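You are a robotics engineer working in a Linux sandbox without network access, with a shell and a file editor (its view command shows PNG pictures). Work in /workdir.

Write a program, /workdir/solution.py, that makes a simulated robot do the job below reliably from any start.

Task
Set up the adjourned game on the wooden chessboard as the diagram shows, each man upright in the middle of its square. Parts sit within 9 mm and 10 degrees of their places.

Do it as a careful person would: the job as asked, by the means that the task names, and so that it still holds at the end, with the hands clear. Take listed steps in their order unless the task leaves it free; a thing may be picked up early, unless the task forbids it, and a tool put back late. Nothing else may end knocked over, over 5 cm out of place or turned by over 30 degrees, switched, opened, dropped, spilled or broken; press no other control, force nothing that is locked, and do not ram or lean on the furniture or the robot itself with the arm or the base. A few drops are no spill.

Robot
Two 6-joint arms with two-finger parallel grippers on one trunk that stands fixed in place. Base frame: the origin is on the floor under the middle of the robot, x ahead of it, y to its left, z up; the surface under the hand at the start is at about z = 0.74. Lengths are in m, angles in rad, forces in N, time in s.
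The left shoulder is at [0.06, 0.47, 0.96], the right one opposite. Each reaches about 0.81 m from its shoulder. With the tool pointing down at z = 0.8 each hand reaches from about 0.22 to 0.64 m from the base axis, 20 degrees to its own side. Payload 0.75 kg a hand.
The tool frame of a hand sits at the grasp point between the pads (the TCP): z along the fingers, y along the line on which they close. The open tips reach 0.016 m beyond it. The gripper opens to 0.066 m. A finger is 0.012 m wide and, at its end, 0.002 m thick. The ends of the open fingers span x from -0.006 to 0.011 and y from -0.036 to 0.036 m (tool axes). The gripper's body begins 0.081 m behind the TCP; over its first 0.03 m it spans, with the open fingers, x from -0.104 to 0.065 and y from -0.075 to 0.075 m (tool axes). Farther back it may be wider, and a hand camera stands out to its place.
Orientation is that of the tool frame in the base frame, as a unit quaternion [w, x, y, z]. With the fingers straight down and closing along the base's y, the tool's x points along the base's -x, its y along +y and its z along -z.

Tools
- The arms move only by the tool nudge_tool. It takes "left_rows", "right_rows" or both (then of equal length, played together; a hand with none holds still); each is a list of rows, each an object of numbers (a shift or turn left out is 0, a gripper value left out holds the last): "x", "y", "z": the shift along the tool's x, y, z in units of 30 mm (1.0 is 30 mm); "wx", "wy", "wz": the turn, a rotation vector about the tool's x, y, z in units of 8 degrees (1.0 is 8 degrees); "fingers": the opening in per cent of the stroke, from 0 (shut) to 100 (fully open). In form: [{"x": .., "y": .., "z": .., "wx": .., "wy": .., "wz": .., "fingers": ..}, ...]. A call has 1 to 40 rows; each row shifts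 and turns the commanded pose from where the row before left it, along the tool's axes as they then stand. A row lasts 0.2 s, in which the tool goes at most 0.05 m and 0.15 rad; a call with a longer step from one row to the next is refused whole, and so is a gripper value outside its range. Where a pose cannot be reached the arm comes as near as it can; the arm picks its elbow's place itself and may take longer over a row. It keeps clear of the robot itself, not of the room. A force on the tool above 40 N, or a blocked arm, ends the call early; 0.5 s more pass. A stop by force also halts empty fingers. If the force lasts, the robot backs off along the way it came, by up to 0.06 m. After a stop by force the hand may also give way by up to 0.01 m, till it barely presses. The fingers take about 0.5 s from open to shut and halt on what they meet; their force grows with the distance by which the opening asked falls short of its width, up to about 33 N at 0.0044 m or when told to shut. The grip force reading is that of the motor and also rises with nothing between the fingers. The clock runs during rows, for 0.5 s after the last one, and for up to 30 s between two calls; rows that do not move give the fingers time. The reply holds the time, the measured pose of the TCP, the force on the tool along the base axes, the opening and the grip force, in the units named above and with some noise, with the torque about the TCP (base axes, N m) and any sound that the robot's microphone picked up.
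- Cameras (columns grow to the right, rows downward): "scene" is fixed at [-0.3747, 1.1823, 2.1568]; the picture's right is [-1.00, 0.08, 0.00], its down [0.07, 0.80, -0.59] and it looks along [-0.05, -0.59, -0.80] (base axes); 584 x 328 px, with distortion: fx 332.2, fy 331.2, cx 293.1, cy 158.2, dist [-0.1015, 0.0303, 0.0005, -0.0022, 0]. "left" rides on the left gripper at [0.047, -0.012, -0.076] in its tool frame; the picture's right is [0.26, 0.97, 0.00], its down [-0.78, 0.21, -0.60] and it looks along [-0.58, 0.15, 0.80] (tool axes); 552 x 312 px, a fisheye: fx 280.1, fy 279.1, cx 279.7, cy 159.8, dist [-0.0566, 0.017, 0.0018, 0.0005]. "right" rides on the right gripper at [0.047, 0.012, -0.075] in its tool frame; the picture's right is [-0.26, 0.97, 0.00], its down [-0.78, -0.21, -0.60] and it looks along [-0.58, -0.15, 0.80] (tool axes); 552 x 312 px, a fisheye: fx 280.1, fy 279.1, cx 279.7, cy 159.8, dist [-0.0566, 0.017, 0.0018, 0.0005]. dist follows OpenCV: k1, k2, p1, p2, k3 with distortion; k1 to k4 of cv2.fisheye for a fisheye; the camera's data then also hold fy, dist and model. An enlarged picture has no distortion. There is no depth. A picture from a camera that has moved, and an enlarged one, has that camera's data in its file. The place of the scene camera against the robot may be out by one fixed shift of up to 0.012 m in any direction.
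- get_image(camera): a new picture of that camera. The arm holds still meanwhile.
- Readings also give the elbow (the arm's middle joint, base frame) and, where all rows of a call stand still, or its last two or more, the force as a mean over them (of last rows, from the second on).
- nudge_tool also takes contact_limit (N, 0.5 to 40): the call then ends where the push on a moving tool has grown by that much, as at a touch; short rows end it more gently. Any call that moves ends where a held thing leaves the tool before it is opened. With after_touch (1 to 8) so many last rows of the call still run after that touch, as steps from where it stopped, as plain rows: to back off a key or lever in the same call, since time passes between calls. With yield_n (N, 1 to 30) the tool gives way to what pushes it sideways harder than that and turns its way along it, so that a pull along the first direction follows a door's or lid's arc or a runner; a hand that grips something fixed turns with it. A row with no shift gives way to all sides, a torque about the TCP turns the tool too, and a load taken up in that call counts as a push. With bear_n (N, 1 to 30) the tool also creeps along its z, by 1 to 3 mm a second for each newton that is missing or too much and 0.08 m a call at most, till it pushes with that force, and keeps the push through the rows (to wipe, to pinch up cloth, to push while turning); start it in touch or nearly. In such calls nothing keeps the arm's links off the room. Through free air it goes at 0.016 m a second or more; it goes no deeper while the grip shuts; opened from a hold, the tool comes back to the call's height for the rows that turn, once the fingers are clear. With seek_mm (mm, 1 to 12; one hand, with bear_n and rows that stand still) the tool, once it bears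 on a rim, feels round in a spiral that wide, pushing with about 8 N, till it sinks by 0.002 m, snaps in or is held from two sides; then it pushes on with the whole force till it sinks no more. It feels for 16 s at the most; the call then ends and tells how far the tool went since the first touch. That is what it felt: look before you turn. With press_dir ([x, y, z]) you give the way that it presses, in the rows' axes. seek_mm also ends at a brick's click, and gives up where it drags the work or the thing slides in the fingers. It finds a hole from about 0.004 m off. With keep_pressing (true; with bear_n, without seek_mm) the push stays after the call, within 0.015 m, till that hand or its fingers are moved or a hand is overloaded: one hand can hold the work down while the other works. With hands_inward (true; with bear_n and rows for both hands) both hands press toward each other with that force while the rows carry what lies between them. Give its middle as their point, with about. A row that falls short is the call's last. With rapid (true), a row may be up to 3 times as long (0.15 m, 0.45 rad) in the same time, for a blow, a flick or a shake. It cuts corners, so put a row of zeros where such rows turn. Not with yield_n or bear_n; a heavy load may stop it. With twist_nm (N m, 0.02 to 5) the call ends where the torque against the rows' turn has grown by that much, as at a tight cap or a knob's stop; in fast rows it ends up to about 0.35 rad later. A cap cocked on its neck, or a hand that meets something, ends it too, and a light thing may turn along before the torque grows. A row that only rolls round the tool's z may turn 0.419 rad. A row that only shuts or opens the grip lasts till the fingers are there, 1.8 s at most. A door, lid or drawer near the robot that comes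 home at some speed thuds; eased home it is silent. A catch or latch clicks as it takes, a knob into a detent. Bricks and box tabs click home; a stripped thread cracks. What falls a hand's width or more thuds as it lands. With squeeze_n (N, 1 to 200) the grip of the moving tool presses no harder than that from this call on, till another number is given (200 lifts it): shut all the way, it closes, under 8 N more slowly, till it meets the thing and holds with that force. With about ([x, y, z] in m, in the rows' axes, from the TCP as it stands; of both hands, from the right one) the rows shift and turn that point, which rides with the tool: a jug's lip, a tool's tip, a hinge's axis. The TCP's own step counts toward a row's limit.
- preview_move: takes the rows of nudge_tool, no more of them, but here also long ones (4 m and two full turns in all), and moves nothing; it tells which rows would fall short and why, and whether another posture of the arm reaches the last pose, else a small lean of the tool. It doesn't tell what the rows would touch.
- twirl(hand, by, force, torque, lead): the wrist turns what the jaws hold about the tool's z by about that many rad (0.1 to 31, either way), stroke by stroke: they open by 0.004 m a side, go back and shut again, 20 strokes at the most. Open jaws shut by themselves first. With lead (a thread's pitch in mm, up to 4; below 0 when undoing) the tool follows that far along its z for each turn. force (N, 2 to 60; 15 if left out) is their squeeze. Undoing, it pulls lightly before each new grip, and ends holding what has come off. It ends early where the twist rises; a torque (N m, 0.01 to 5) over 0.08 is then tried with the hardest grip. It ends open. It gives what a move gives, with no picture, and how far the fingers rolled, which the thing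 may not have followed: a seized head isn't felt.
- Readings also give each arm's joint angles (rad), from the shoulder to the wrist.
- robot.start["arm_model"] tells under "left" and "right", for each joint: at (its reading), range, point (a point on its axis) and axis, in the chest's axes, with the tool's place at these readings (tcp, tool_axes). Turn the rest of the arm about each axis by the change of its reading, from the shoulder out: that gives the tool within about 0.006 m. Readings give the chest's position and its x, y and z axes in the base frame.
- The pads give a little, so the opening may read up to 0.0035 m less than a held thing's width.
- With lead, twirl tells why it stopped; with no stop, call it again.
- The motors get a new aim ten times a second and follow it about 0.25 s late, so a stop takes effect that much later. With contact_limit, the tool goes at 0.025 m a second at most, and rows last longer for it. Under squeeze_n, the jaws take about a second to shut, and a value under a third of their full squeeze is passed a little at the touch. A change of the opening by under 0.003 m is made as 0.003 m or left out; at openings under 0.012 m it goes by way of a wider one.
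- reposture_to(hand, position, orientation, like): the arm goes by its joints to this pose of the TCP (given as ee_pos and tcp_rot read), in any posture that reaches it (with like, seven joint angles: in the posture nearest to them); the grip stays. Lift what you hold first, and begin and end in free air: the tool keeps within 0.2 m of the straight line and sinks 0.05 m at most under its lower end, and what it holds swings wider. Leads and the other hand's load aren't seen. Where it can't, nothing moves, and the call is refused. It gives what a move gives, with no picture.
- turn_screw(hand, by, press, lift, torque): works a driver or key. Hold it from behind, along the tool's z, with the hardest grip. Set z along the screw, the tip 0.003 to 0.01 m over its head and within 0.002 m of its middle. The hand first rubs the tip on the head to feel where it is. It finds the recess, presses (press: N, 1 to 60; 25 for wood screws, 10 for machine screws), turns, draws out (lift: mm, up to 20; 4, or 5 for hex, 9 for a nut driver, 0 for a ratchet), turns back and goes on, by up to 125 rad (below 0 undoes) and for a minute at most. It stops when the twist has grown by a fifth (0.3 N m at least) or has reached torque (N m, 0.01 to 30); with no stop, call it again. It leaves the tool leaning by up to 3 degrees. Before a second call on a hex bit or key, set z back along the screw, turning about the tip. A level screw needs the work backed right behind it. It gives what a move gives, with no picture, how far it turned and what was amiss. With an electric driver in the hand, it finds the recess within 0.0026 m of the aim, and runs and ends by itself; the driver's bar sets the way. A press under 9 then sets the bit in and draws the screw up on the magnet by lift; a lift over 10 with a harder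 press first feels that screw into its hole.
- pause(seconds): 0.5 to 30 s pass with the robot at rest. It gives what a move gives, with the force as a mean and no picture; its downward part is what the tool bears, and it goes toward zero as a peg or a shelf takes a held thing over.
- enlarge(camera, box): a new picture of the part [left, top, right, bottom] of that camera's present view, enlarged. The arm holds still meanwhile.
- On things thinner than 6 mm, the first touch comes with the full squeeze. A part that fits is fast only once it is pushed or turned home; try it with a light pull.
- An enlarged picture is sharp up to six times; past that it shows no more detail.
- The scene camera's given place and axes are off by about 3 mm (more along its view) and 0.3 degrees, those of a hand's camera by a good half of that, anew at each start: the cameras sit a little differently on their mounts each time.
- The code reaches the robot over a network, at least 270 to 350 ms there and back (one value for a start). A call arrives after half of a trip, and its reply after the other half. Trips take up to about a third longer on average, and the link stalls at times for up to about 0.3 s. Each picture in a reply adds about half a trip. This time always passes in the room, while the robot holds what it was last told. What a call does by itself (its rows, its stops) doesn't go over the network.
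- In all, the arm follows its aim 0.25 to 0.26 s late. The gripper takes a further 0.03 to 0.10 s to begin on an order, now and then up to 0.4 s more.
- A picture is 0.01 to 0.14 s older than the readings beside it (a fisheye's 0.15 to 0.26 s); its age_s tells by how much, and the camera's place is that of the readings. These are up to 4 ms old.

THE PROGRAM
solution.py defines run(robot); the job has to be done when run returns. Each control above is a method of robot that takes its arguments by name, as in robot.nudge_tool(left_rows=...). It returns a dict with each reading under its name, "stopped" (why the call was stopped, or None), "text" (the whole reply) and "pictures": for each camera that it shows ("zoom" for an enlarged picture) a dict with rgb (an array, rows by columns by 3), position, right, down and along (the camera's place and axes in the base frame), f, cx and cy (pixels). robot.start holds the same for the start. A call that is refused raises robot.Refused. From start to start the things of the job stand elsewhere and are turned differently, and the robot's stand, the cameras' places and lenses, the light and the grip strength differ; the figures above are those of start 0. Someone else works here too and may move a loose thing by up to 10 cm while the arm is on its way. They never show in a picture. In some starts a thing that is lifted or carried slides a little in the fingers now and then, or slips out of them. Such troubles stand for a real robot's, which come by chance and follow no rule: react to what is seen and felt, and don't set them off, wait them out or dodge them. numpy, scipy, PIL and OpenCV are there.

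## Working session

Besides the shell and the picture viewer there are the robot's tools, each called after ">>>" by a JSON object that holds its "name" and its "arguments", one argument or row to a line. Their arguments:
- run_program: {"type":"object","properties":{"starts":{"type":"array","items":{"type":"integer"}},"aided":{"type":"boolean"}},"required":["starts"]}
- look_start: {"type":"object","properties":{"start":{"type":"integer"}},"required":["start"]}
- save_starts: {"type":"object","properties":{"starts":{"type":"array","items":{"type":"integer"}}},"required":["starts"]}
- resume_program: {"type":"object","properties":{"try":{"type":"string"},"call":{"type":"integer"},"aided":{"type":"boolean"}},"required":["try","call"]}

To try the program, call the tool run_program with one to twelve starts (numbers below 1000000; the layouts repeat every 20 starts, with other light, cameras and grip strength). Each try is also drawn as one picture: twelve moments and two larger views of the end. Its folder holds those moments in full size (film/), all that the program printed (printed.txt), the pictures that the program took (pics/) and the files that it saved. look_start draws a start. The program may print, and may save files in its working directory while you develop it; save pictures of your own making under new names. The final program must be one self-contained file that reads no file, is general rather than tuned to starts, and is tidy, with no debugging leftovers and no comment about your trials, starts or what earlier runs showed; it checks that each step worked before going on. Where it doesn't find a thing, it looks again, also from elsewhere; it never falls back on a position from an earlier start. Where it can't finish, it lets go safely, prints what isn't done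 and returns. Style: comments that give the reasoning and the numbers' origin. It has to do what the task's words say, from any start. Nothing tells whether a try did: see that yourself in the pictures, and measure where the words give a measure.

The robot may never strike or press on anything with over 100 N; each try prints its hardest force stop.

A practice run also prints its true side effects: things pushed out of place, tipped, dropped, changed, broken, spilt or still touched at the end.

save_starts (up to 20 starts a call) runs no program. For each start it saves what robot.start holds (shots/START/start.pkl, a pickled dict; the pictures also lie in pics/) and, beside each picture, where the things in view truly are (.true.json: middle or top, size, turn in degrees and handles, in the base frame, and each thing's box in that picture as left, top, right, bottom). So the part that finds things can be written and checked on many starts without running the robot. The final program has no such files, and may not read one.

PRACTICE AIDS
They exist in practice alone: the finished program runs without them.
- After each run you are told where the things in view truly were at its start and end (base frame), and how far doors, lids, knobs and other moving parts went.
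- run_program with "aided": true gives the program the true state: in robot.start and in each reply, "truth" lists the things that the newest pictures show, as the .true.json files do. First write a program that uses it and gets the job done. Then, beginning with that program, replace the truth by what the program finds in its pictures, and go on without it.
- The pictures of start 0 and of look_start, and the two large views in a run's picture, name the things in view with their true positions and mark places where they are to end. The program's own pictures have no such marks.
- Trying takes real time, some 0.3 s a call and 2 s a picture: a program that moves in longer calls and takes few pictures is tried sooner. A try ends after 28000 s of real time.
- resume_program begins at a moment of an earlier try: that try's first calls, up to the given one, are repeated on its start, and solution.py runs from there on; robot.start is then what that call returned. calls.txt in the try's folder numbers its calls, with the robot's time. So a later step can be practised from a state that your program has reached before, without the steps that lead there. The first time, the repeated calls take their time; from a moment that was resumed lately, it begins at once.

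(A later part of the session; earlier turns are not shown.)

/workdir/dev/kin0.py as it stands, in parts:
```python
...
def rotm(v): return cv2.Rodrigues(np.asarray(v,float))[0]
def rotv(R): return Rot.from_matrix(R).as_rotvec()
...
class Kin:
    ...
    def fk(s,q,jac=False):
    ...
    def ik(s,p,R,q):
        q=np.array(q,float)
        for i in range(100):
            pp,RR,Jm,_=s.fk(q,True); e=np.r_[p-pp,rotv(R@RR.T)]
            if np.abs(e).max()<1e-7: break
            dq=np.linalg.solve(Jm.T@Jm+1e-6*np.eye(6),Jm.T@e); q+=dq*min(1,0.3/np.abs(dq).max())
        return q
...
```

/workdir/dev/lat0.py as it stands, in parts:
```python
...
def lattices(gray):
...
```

View /workdir/out/a.png

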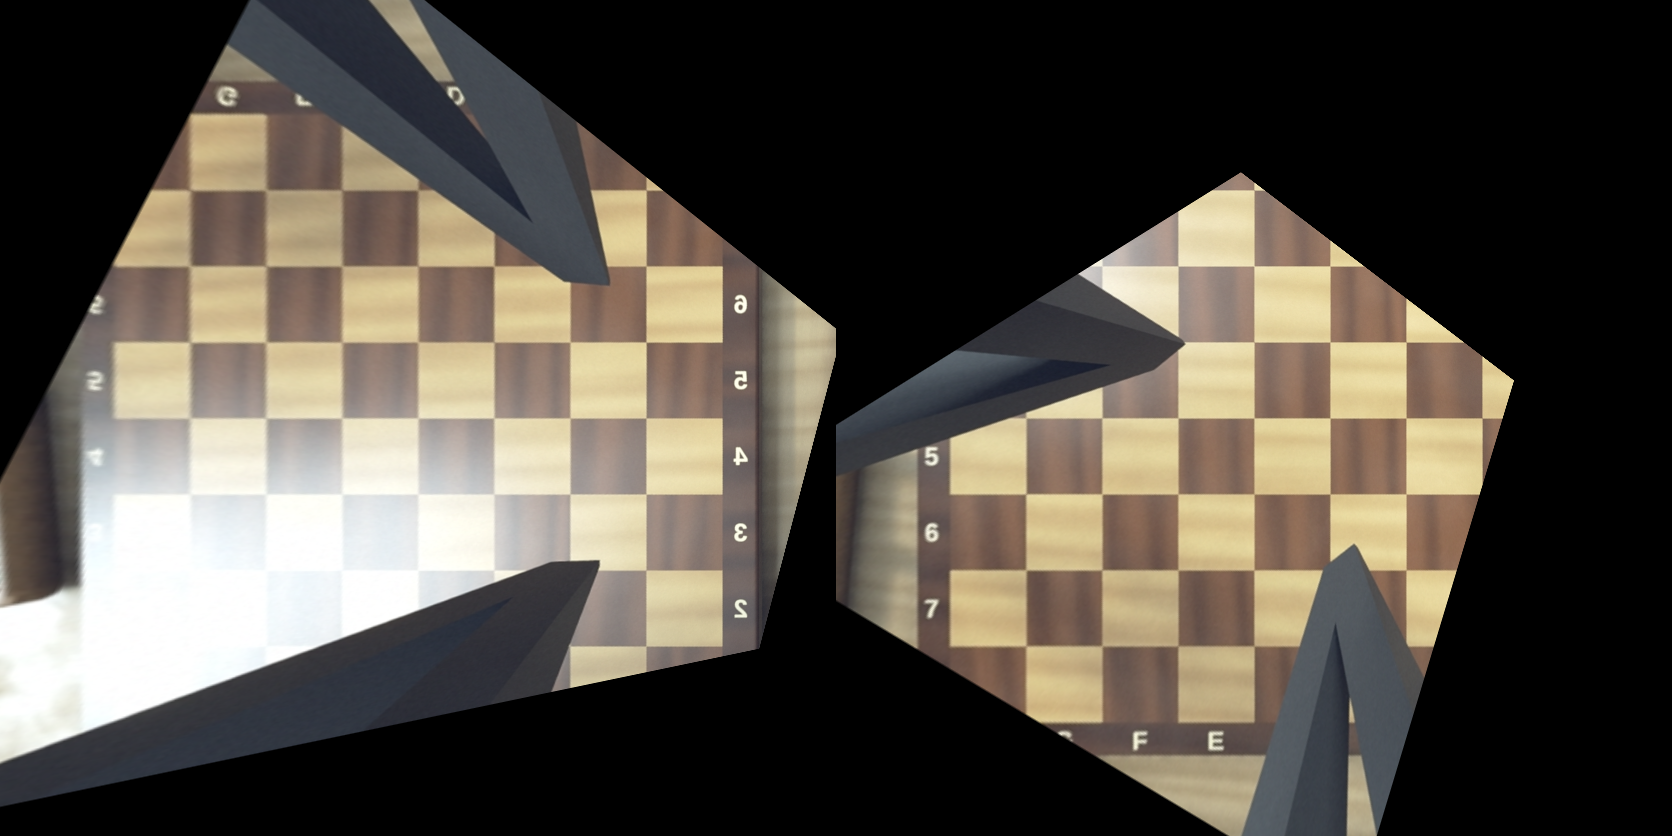

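```bash
cd /workdir; cat > dev/an3.py <<'E'
import sys; sys.path.insert(0,'dev')
from kin0 import *; from lat0 import *; from viz import *
from scipy.optimize import least_squares
np.set_printoptions(precision=1,suppress=True,linewidth=200,floatmode='fixed',sign=' ')
SQ=0.038
def campose(pic): return np.array(pic['position']),Rot.from_matrix(np.c_[pic['right'],pic['down'],pic['along']]).as_matrix()
out={}
for s in (1,2,13):
    st,log=pickle.load(open(f'runs/004_start{s}/log.pkl','rb'))
    b=[t for t in st['truth'] if 'board' in t['name']][0]; Bp=np.array(b['centre'][:2]+[0.753]); BR=rotm([0,0,np.radians(b['yaw']+90)])
    for side in('left','right'):
        k=Kin(st,side); D=[]
        p0,R0=np.array(st[side+'_ee_pos']),k.R0; c0,C0=campose(st['pictures'][side]); mp,mR=R0.T@(c0-p0),R0.T@C0
        if s==1 or 1: print(side,'mount',mp*1e3,np.round(mR,4).tolist())
        for e in log:
            if e['kind']!='pic' or e['side']!=side: continue
            pic=e['pic']; L=lattices(pic['rgb'].astype(np.float32).mean(2))
            if not L or len(L[0][0])<12: continue
            ij,px=L[0]; H,m=cv2.findHomography(ij,px,cv2.RANSAC,0.6); m=m[:,0]>0; ij,px=ij[m],px[m]
            Kc=np.array([[pic['f'],0,pic['cx']],[0,pic['f'],pic['cy']],[0,0,1]])
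            c,C=campose(pic); best=None
            ok,rv,tv=cv2.solvePnP(np.c_[ij*SQ,0*ij[:,0]],px,Kc,None,flags=cv2.SOLVEPNP_IPPE); rv,tv=cv2.solvePnPRefineLM(np.c_[ij*SQ,0*ij[:,0]],px,Kc,None,rv,tv)
            Cl=rotm(rv).T; cl=-Cl@tv[:,0]
            Ss=[rotm([0,0,a*np.pi/2])@F for a in range(4) for F in(np.eye(3),np.diag([1,-1,-1.]))]
            S=min(Ss,key=lambda S:np.linalg.norm(rotv(BR@S@Cl@C.T)))
            Ct=BR@S@Cl; ct=BR@S@cl+Bp
            Rt=Ct@mR.T; pt=ct-Rt@mp; Rr=C@mR.T; pr=c-Rr@mp
            sh=np.rint(BR.T@(pr-pt)/SQ)*[1,1,0]; pt=pt+BR@sh*SQ
            q=k.ik(pr,Rr,e['q'])
            D.append(dict(q=q,cq=e['cq'],pr=pr,Rr=Rr,pt=pt,Rt=Rt,n=len(ij)))
            if s==1: print(len(ij),np.degrees(q),'dp',(pt-pr)*1e3,'dw(tool,deg)',np.degrees(rotv(Rr.T@Rt)), (q-e['q'])*1e3)
        out[s,side]=(k,D)
        print(s,side,'mean dp',np.mean([d['pt']-d['pr'] for d in D],0)*1e3,'sd',np.std([d['pt']-d['pr'] for d in D],0)*1e3,'dw',np.degrees(np.mean([rotv(d['Rt']@d['Rr'].T) for d in D],0)),np.degrees(np.std([rotv(d['Rt']@d['Rr'].T) for d in D],0)))
pickle.dump(out,open('out/calib.pkl','wb'))
E
python3 dev/an3.py
```

```text
left mount [ 47.7 -13.6 -76.0] [[0.2571, -0.7764, -0.5754], [0.9664, 0.2062, 0.1536], [-0.0006, -0.5955, 0.8033]]
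21 [ 37.7  26.4 103.2  15.8  31.0 -34.3] dp [ 6.9  3.2  0.1] dw(tool,deg) [ 2.2 -0.9 -5.6] [ 0.2  2.4 -4.1 -0.2  2.3  1.6]
30 [ 41.4  30.0  87.1   7.2  58.5 -54.3] dp [ 1.9  1.4  0.3] dw(tool,deg) [ 2.6 -2.8 -4.3] [ 1.5  4.2 -7.2  3.1  4.4  0.7]
17 [ 41.0  40.3  72.1   7.8  53.7 -26.4] dp [ 4.2  2.4  0.4] dw(tool,deg) [ 3.2 -1.1 -4.6] [-0.2  3.7 -7.5  1.7  3.8  0.6]
30 [51.9 54.4 41.9  0.0 83.5 -0.5] dp [ 1.6  3.4  0.3] dw(tool,deg) [ 4.4  0.5 -2.7] [  0.5   5.4 -12.8   2.1   5.6   0.8]
14 [ 45.8  27.9  89.3   1.6  70.6  11.0] dp [ 0.9  1.7 -0.6] dw(tool,deg) [ 4.1  1.5 -3.5] [ 0.4  0.5 -3.0  1.4  2.2  0.0]
22 [  41.8   54.2   29.7    0.4  100.3    3.2] dp [ 2.1  3.4 -0.3] dw(tool,deg) [ 4.3  0.9 -1.5] [-0.6  5.3 -8.8  0.3  3.3 -0.9]
28 [ 52.4  40.7  65.7   0.1  56.7   0.0] dp [ 4.2  4.2 -0.1] dw(tool,deg) [ 3.4  0.5 -4.5] [-0.1  3.6 -6.7  0.2  3.4 -1.3]
30 [48.6 45.6 47.9  0.0 80.1 -0.2] dp [ 2.1  3.7 -0.3] dw(tool,deg) [ 4.2  0.6 -3.0] [ 0.1  4.6 -9.5  0.6  3.9 -0.4]
14 [46.2 32.5 93.3 -9.0 39.6 26.8] dp [ 5.2  6.1 -2.5] dw(tool,deg) [ 1.9  1.8 -5.5] [ 0.6  2.3 -2.1  0.5  1.7  0.1]
24 [ 46.4  53.7  33.8   0.0  82.0   0.2] dp [ 2.7  3.7 -0.4] dw(tool,deg) [ 4.1  0.6 -2.9] [  0.6   6.8 -14.4   0.7   6.9   1.0]
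38 [ 48.9  10.2 108.8   1.6  42.7  -4.2] dp [ 4.2  3.6 -1.3] dw(tool,deg) [ 2.8  0.3 -5.2] [ 0.7  2.6 -3.4  1.3  0.5  0.4]
33 [58.7 41.7 60.5 -8.8 67.5 39.7] dp [ 3.7  5.7 -1.6] dw(tool,deg) [ 2.5  3.0 -3.9] [ 0.8  0.4 -2.2 -0.9  2.4 -0.1]
28 [ 58.7  37.5  70.8 -14.5  63.4  57.8] dp [ 3.7  7.0 -3.2] dw(tool,deg) [ 1.3  3.6 -4.2] [-1.0  0.3 -1.5  0.6  1.7 -0.5]
41 [53.7 28.9 77.4 -0.8 71.2 10.0] dp [ 1.6  3.6 -0.5] dw(tool,deg) [ 4.0  1.2 -3.5] [-0.6  1.5 -4.7  0.8  2.3 -0.3]
28 [ 58.5  15.7  98.9 -14.9  54.7  52.3] dp [ 3.3  6.9 -3.3] dw(tool,deg) [ 1.5  3.2 -4.7] [-0.5  0.0 -2.0 -0.8  0.2 -0.3]
24 [47.7 53.6 34.1 -0.1 88.7  0.2] dp [ 2.2  3.6 -0.3] dw(tool,deg) [ 4.3  0.6 -2.4] [ 0.2  5.6 -9.4  1.1  4.5  0.6]
19 [ 47.5  54.0  33.5   0.1  75.7   0.0] dp [ 3.6  4.1 -0.3] dw(tool,deg) [ 4.0  0.5 -3.3] [  1.2   6.1 -13.6   0.9   5.8   0.2]
37 [ 51.4  49.3  46.7  -1.0  90.2 -10.3] dp [ 0.8  3.7 -0.2] dw(tool,deg) [ 4.5 -0.3 -2.2] [ -0.1   6.2 -11.7   0.7   6.5   0.3]
24 [ 57.7  43.8  63.6   1.5  80.9  12.2] dp [ 0.8  3.0  0.8] dw(tool,deg) [ 4.3  1.5 -2.8] [-0.6  1.1 -3.4  0.7  0.6 -0.5]
18 [47.2 31.0 80.0 -2.2 67.2 39.0] dp [ 2.4  3.7 -1.4] dw(tool,deg) [ 2.7  3.0 -3.8] [ 0.9 -0.1 -0.9 -0.6  1.1 -0.4]
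1 left mean dp [ 2.9  3.9 -0.7] sd [ 1.5  1.4  1.1] dw [-2.4  3.6  3.3] [ 0.3  0.3  0.9]
right mount [ 46.4  12.2 -76.3] [[-0.2545, -0.7771, -0.5757], [0.9671, -0.2043, -0.1518], [0.0003, -0.5953, 0.8035]]
24 [ 45.6  30.6  80.0   1.4  76.9  11.5] dp [-1.3  2.1 -3.1] dw(tool,deg) [ 1.6  0.0 -1.2] [-0.9 -3.2  3.1  0.7 -2.5 -0.6]
37 [ 43.1  30.3  86.3   6.3  57.0 -40.3] dp [-2.8  2.0 -3.9] dw(tool,deg) [ 0.8  1.3 -1.8] [-3.4 -0.6  2.6  3.8 -1.4 -4.1]
15 [44.4 52.0 45.8 -0.6 81.6 40.0] dp [-1.4  2.7 -3.2] dw(tool,deg) [ 1.3 -0.9 -1.0] [-1.5 -0.8  0.4  0.1 -0.1 -1.1]
26 [53.5 41.0 71.7 -0.3 68.9 -7.9] dp [-2.0  2.4 -3.5] dw(tool,deg) [ 1.5  0.6 -1.4] [-0.9 -2.7  5.2  2.2 -1.7 -2.5]
32 [57.2 34.0 80.5 -7.6 52.4 26.6] dp [-1.6  4.5 -2.8] dw(tool,deg) [ 1.1 -0.4 -1.8] [-0.2 -0.9  4.6  1.0 -2.8 -1.3]
12 [43.3 37.8 83.5 -7.0 37.9 16.4] dp [-2.3  4.8 -3.0] dw(tool,deg) [ 0.9 -0.0 -2.2] [-1.8 -0.1  0.9  1.9 -1.7 -1.8]
12 [ 47.7  27.1 103.7 -12.8  39.2  44.5] dp [-1.1  5.0 -2.7] dw(tool,deg) [ 0.8 -0.6 -2.2] [-1.5 -0.7  1.9  0.9 -1.7 -0.8]
40 [ 50.3  41.1  56.1   1.4  81.9 -49.4] dp [-2.2  1.0 -3.3] dw(tool,deg) [ 0.8  1.7 -1.0] [-2.8 -1.6  5.0  2.6 -2.1 -3.0]
16 [ 41.6  40.6  66.9   0.2  74.5  10.1] dp [-1.8  2.5 -3.2] dw(tool,deg) [ 1.7 -0.0 -1.2] [-1.4 -1.6  5.3  1.3 -3.2 -1.5]
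18 [43.3 53.3 31.0 -0.2 81.7  0.2] dp [12.0 -1.4 95.2] dw(tool,deg) [-33.1  47.5  13.0] [-1.0 -4.0 10.1  2.3 -6.8 -0.0]
25 [46.1 33.7 83.1 -0.1 62.3 -0.7] dp [-1.9  2.8 -3.4] dw(tool,deg) [ 1.4  0.4 -1.6] [-1.9 -3.4  4.6  0.6 -2.0 -3.1]
39 [ 54.9  25.4  81.5  -0.9  75.8 -24.9] dp [-1.6  1.8 -3.1] dw(tool,deg) [ 1.3  1.1 -1.2] [-2.0 -3.4  4.0  1.1 -2.8 -2.5]
34 [  49.9   52.9   32.9    1.8  100.2   19.4] dp [-2.0  2.4 -3.3] dw(tool,deg) [ 1.6 -0.3 -0.4] [-0.9 -6.4 12.7  0.6 -7.6 -1.5]
19 [ 42.2  54.1  32.8   0.1  79.5   0.2] dp [-9.2 -4.0 95.6] dw(tool,deg) [-32.3  48.4  12.8] [-1.0 -4.4  8.9  1.9 -5.6 -1.4]
25 [ 47.1  47.5  53.5   3.0  85.5  27.3] dp [-1.5  2.5 -3.5] dw(tool,deg) [ 1.6 -0.5 -0.9] [-1.5 -3.4  4.7  1.1 -1.8  0.2]
35 [ 44.5  38.5  64.6   6.1  71.0 -40.9] dp [-2.7  1.7 -3.8] dw(tool,deg) [ 1.0  1.5 -1.4] [-1.8 -2.2  5.2  3.7 -2.5 -3.0]
10 [43.9 37.3 78.3 -9.4 50.8 33.2] dp [-1.2  4.2 -2.6] dw(tool,deg) [ 1.1 -0.5 -1.9] [-1.6 -0.5  1.1  0.3 -1.9 -0.8]
1 right mean dp [-1.5  2.2  8.4] sd [  3.8   2.2  31.8] dw [-1.9  6.1  0.6] [  1.7  19.3   2.0]
left mount [ 47.0 -11.6 -76.3] [[0.2565, -0.7755, -0.5769], [0.9665, 0.2065, 0.1522], [0.0011, -0.5966, 0.8025]]
2 left mean dp [ 4.9  2.2 -3.4] sd [ 1.6  1.3  1.3] dw [ 3.6 -1.6 -1.3] [ 0.3  0.5  0.8]
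right mount [ 48.4  12.6 -76.2] [[-0.2556, -0.7757, -0.5771], [0.9668, -0.2046, -0.1531], [0.0007, -0.5971, 0.8022]]
2 right mean dp [ 1.2 -1.1  0.5] sd [ 0.9  0.5  0.6] dw [-1.4 -0.1  2.6] [ 0.2  0.2  0.2]
left mount [ 47.2 -11.7 -76.0] [[0.2568, -0.7757, -0.5766], [0.9665, 0.2058, 0.1536], [-0.0004, -0.5967, 0.8025]]
13 left mean dp [ 3.4  0.8 -4.6] sd [ 1.2  1.6  0.4] dw [ 2.0  0.4 -1.4] [ 0.2  0.2  0.3]
right mount [ 48.2  12.1 -76.3] [[-0.2551, -0.7761, -0.5767], [0.9669, -0.2051, -0.1518], [-0.0005, -0.5964, 0.8027]]
13 right mean dp [ 3.1  3.4 -1.8] sd [  5.2   4.8  53.6] dw [-2.9  5.7  1.1] [  4.8  31.1   6.7]
```

```bash
cd /workdir; cat > dev/an4.py <<'E'
import sys; sys.path.insert(0,'dev')
from kin0 import *
np.set_printoptions(precision=2,suppress=True,linewidth=200,floatmode='fixed',sign=' ')
out=pickle.load(open('out/calib.pkl','rb'))
def sk(v): return np.array([[0,-v[2],v[1]],[v[2],0,-v[0]],[-v[1],v[0],0]])
from scipy.optimize import least_squares
def model(k,q,x,cq):
    p,R,Jm,pt=k.fk(q,True); ax=Jm[3:].T
    ms=[(1,0.8,(pt[1]+pt[2])/2),(2,0.7,pt[3]),(4,0.9,pt[5]-0.015*R[:,0])]
    tau=np.array([sum(m*9.81*np.cross(c-pt[j],[0,0,-1])@ax[j] for l,m,c in ms if l>=min(j,4)) for j in range(6)])
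    p,R=k.fk(q+x[:6]+x[6:12]*tau+x[24:30]*np.tanh(tau/0.05)+x[30:36]*np.clip((cq-q)/0.005,-1,1))
    p=p+R@x[12:15]; R=R@rotm(x[15:18]); B=rotm(x[21:24]); c=np.array([.4,0,.75])
    return B@(p-c)+c+x[18:21],B@R
pri={'off':np.r_[[.05]*6,[1e-6]*6,[.002]*3,[.004]*3,[.001]*3,1e-6,1e-6,.005,[1e-6]*12],
 'off+base':np.r_[[.05]*6,[1e-6]*6,[.002]*3,[.004]*3,[.02]*3,1e-6,1e-6,.005,[1e-6]*12],
 'off+grav':np.r_[[.05]*6,[.01]*6,[.002]*3,[.004]*3,[.001]*3,1e-6,1e-6,.005,[1e-6]*12],
 'off+grav+lash':np.r_[[.05]*6,[.01]*6,[.002]*3,[.004]*3,[.001]*3,1e-6,1e-6,.005,[.005]*6,[1e-6]*6],
 'all':np.r_[[.05]*6,[.01]*6,[.004]*3,[.004]*3,[.01]*3,.01,.01,.005,[.005]*6,[1e-6]*6],
 'all+dir':np.r_[[.05]*6,[.01]*6,[.004]*3,[.004]*3,[.01]*3,.01,.01,.005,[.005]*12]}
for key,(k,D) in out.items():
    D=[d for d in D if np.linalg.norm(rotv(d['Rt']@d['Rr'].T))<0.2]
    for name,sg in pri.items():
        def res(x):
            o=[]
            for d in D:
                p,R=model(k,d['q'],x,d['cq']); o.append(np.r_[(p-d['pt'])/3e-4,rotv(R@d['Rt'].T)/1.5e-3])
            return np.array(o)
        s=least_squares(lambda z:np.r_[res(z*sg).ravel(),z],np.zeros(36),max_nfev=4); x=s.x*sg; r=res(x)
        print(key,'%-14s'%name,r[:,:3].std(0)*.3,np.degrees(r[:,3:].std(0)*1.5e-3), '%.0f'%(2*s.cost))
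        if name=='off+grav+lash': print('     off',np.degrees(x[:6]),'comp',x[7:12]*1e3,'lash',x[25:30]*1e3,'mount',x[12:15]*1e3,np.degrees(x[15:18]))
E
python3 dev/an4.py
```

```text
(1, 'left') off            [ 0.30  0.24  0.41] [ 0.06  0.07  0.06] 119
(1, 'left') off+base       [ 0.31  0.23  0.41] [ 0.06  0.06  0.06] 110
(1, 'left') off+grav       [ 0.29  0.25  0.38] [ 0.06  0.06  0.06] 112
(1, 'left') off+grav+lash  [ 0.29  0.25  0.38] [ 0.06  0.06  0.06] 111
     off [-1.81 -0.57  0.40  4.25  1.17  1.11] comp [ 0.42 -2.38  5.79  1.79  0.17] lash [-0.10  0.07 -0.61 -0.03  0.88] mount [-1.40 -0.58  3.15] [ 0.14 -0.09 -0.01]
(1, 'left') all            [ 0.10  0.11  0.12] [ 0.02  0.02  0.02] 17
(1, 'left') all+dir        [ 0.09  0.10  0.12] [ 0.02  0.03  0.02] 16
(1, 'right') off            [ 0.07  0.10  0.14] [ 0.03  0.03  0.01] 16
(1, 'right') off+base       [ 0.09  0.09  0.10] [ 0.02  0.02  0.01] 10
(1, 'right') off+grav       [ 0.06  0.11  0.10] [ 0.03  0.03  0.01] 13
(1, 'right') off+grav+lash  [ 0.06  0.11  0.10] [ 0.03  0.03  0.01] 12
     off [ 0.74  0.66 -0.51 -1.85  0.31 -0.42] comp [-0.55  0.20 -0.37 -0.74 -0.04] lash [ 0.11 -0.09  0.09  0.19 -0.22] mount [ 0.01  1.63  1.66] [-0.18  0.11 -0.00]
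(1, 'right') all            [ 0.06  0.09  0.09] [ 0.02  0.01  0.01] 7
(1, 'right') all+dir        [ 0.06  0.08  0.08] [ 0.02  0.01  0.01] 6
(2, 'left') off            [ 0.22  0.31  0.38] [ 0.05  0.05  0.03] 124
(2, 'left') off+base       [ 0.14  0.18  0.13] [ 0.04  0.04  0.04] 34
(2, 'left') off+grav       [ 0.25  0.28  0.20] [ 0.05  0.05  0.03] 92
(2, 'left') off+grav+lash  [ 0.24  0.29  0.19] [ 0.05  0.05  0.03] 91
     off [ 0.96  1.06 -0.42 -3.63  1.58  1.16] comp [-1.00  0.92 -2.59 -4.11  0.02] lash [ 0.18 -0.07  0.23 -0.65  0.12] mount [-1.06  2.43 -0.41] [-0.30  0.10 -0.01]
(2, 'left') all            [ 0.11  0.17  0.08] [ 0.03  0.02  0.04] 24
(2, 'left') all+dir        [ 0.11  0.16  0.06] [ 0.03  0.02  0.03] 22
(2, 'right') off            [ 0.17  0.14  0.22] [ 0.05  0.04  0.04] 52
(2, 'right') off+base       [ 0.17  0.13  0.21] [ 0.05  0.05  0.04] 41
(2, 'right') off+grav       [ 0.16  0.15  0.21] [ 0.05  0.04  0.04] 49
(2, 'right') off+grav+lash  [ 0.17  0.15  0.21] [ 0.05  0.04  0.04] 49
     off [ 0.06  0.24 -0.36 -1.02  1.06 -2.11] comp [-0.36  0.60  0.32  1.38 -0.01] lash [ 0.04 -0.06  0.40  0.34 -0.06] mount [-0.49  0.70 -1.27] [-0.09  0.04 -0.01]
(2, 'right') all            [ 0.12  0.12  0.10] [ 0.02  0.03  0.02] 16
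(2, 'right') all+dir        [ 0.12  0.11  0.09] [ 0.03  0.03  0.02] 16
(13, 'left') off            [ 0.15  0.17  0.10] [ 0.05  0.03  0.02] 41
(13, 'left') off+base       [ 0.13  0.17  0.10] [ 0.04  0.03  0.02] 23
(13, 'left') off+grav       [ 0.16  0.18  0.10] [ 0.05  0.02  0.02] 40
(13, 'left') off+grav+lash  [ 0.15  0.18  0.10] [ 0.05  0.02  0.02] 39
     off [ 0.05  0.32 -0.25 -0.88  1.73 -0.69] comp [-0.18 -0.16 -2.57 -0.11  0.04] lash [ 0.06 -0.04  0.47 -0.41  0.18] mount [-2.44  0.76  2.81] [-0.13  0.13  0.00]
(13, 'left') all            [ 0.13  0.14  0.11] [ 0.04  0.03  0.02] 18
(13, 'left') all+dir        [ 0.11  0.14  0.11] [ 0.04  0.03  0.02] 17
(13, 'right') off            [ 0.26  0.25  0.38] [ 0.07  0.04  0.06] 60
(13, 'right') off+base       [ 0.25  0.23  0.38] [ 0.07  0.03  0.06] 52
(13, 'right') off+grav       [ 0.26  0.21  0.37] [ 0.06  0.05  0.06] 56
(13, 'right') off+grav+lash  [ 0.26  0.21  0.37] [ 0.06  0.05  0.06] 55
     off [ 0.93  0.55 -0.45 -3.16  0.36  0.57] comp [-0.28  0.97 -2.80  4.49 -0.02] lash [ 0.09 -0.08 -1.13  0.75 -0.10] mount [-2.82  1.12  1.57] [ 0.18  0.05  0.00]
(13, 'right') all            [ 0.07  0.07  0.10] [ 0.03  0.02  0.01] 7
(13, 'right') all+dir        [ 0.07  0.06  0.09] [ 0.03  0.02  0.01] 7
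```

```bash
cd /workdir; cat > dev/an5.py <<'E'
import sys; sys.path.insert(0,'dev')
from kin0 import *
np.set_printoptions(precision=2,suppress=True,linewidth=200,floatmode='fixed',sign=' ')
def campose(pic): return np.array(pic['position']),Rot.from_matrix(np.c_[pic['right'],pic['down'],pic['along']]).as_matrix()
for s in (1,2,13):
    st,log=pickle.load(open(f'runs/004_start{s}/log.pkl','rb'))
    for side in('left','right'):
        k=Kin(st,side); c0,C0=campose(st['pictures'][side]); mR=k.R0.T@C0
        P=[e for e in log if e['kind']=='pic' and e['side']==side]
        A=np.vstack([np.c_[campose(e['pic'])[1]@mR.T,np.eye(3)] for e in P]); b=np.concatenate([campose(e['pic'])[0]-e['p'] for e in P])
        x=np.linalg.lstsq(A,b)[0]; print(s,side,x*1e3,(A@x-b).reshape(-1,3).std(0)*1e3,'model mount',k.R0.T@(c0-k.p0)*1e3,'ee-model',(np.array(st[side+'_ee_pos'])-k.p0)*1e3)
        M=[e for e in log if e['kind']=='move' and e['side']==side]
        d=np.array([e['p']-k.fk(e['q'])[0] for e in M]); w=np.array([rotv(e['R']@k.fk(e['q'])[1].T) for e in M])
        print('    ee-fk',d.mean(0)*1e3,d.std(0)*1e3,w.mean(0)*1e3,w.std(0)*1e3, 'camR-eeR',np.std([rotv(campose(e['pic'])[1]@mR.T@e['R'].T) for e in P],0)*1e3)
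        E=np.array([k.ik(e['p'],e['R'],e['q'])-e['cq'] for e in M if e['tag'] in 'zuv' and e['tag']])
        print('    band lo',np.percentile(E,3,0)*1e3,'hi',np.percentile(E,97,0)*1e3)
E
python3 dev/an5.py
```

```text
1 left [ 47.21 -12.44 -75.44  -0.69  -1.01   0.73] [ 0.13  0.17  0.16] model mount [ 47.85 -13.57 -75.88] ee-model [-0.20  0.00 -0.10]
    ee-fk [-0.09 -0.15 -0.13] [ 0.33  0.29  0.38] [ 0.19  0.07  0.06] [ 1.14  1.12  1.25] camR-eeR [ 0.98  0.82  0.92]
    band lo [ -5.61  -8.76 -11.45   0.46   0.19  -6.37] hi [  5.04  19.02   6.62   6.79   5.69   8.81]
1 right [ 47.05  12.38 -75.80   0.86  -0.33   0.67] [ 0.10  0.16  0.18] model mount [ 46.30  12.00 -76.15] ee-model [ 0.10 -0.20 -0.20]
    ee-fk [-0.24 -0.07 -0.17] [ 0.31  0.35  0.35] [-0.40  0.60  0.29] [ 1.03  1.21  1.31] camR-eeR [ 1.00  0.79  0.75]
    band lo [ -5.03  -5.04 -15.15  -7.16   8.18  -2.50] hi [  5.67  22.45   3.43   0.19  16.06  11.92]
2 left [ 47.07 -12.32 -75.65   0.38   1.04   0.66] [ 0.15  0.16  0.14] model mount [ 46.74 -11.43 -76.13] ee-model [ 0.30  0.20 -0.20]
    ee-fk [ 0.16  0.01 -0.08] [ 0.31  0.31  0.37] [ 0.22 -0.13  0.08] [ 1.17  1.03  1.04] camR-eeR [ 0.88  0.92  0.71]
    band lo [ -4.12  -9.36 -11.55  -2.09  -5.30  -8.04] hi [  6.73  17.23   8.78   4.82   2.63   6.61]
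2 right [ 47.15  12.53 -75.64  -1.08   0.12   0.81] [ 0.14  0.13  0.13] model mount [ 48.19  12.62 -76.10] ee-model [ 0.20  0.00 -0.10]
    ee-fk [ 0.17 -0.02 -0.11] [ 0.28  0.28  0.30] [ 0.10 -0.05  0.19] [ 1.02  0.84  1.09] camR-eeR [ 0.77  0.78  0.63]
    band lo [ -8.78  -6.43 -13.67   4.94   0.52 -14.17] hi [ 1.73 20.59  4.90  9.35 10.87 -4.33]
13 left [ 47.14 -12.53 -75.36   0.15   1.11   0.83] [ 0.16  0.10  0.12] model mount [ 47.12 -11.29 -76.06] ee-model [ 0.10  0.40  0.10]
    ee-fk [ 0.11  0.21  0.05] [ 0.30  0.33  0.32] [-0.12  0.32  0.22] [ 1.16  1.09  1.05] camR-eeR [ 0.83  0.79  0.75]
    band lo [ -4.24  -3.79 -16.99   1.66   7.66  -9.00] hi [  5.29  21.90   1.73   7.19  14.71   3.77]
13 right [ 47.20  12.35 -75.24  -1.02   0.10   1.11] [ 0.13  0.12  0.17] model mount [ 48.00  12.61 -76.30] ee-model [ 0.20  0.50  0.00]
    ee-fk [ 0.04  0.09  0.01] [ 0.26  0.25  0.35] [ 0.11  0.10  0.06] [ 1.12  1.14  1.29] camR-eeR [ 0.93  0.85  0.66]
    band lo [ -4.59  -6.48 -14.55  -9.13   9.20  -7.18] hi [ 6.63 19.12  2.86 -3.10 15.62  5.22]
```

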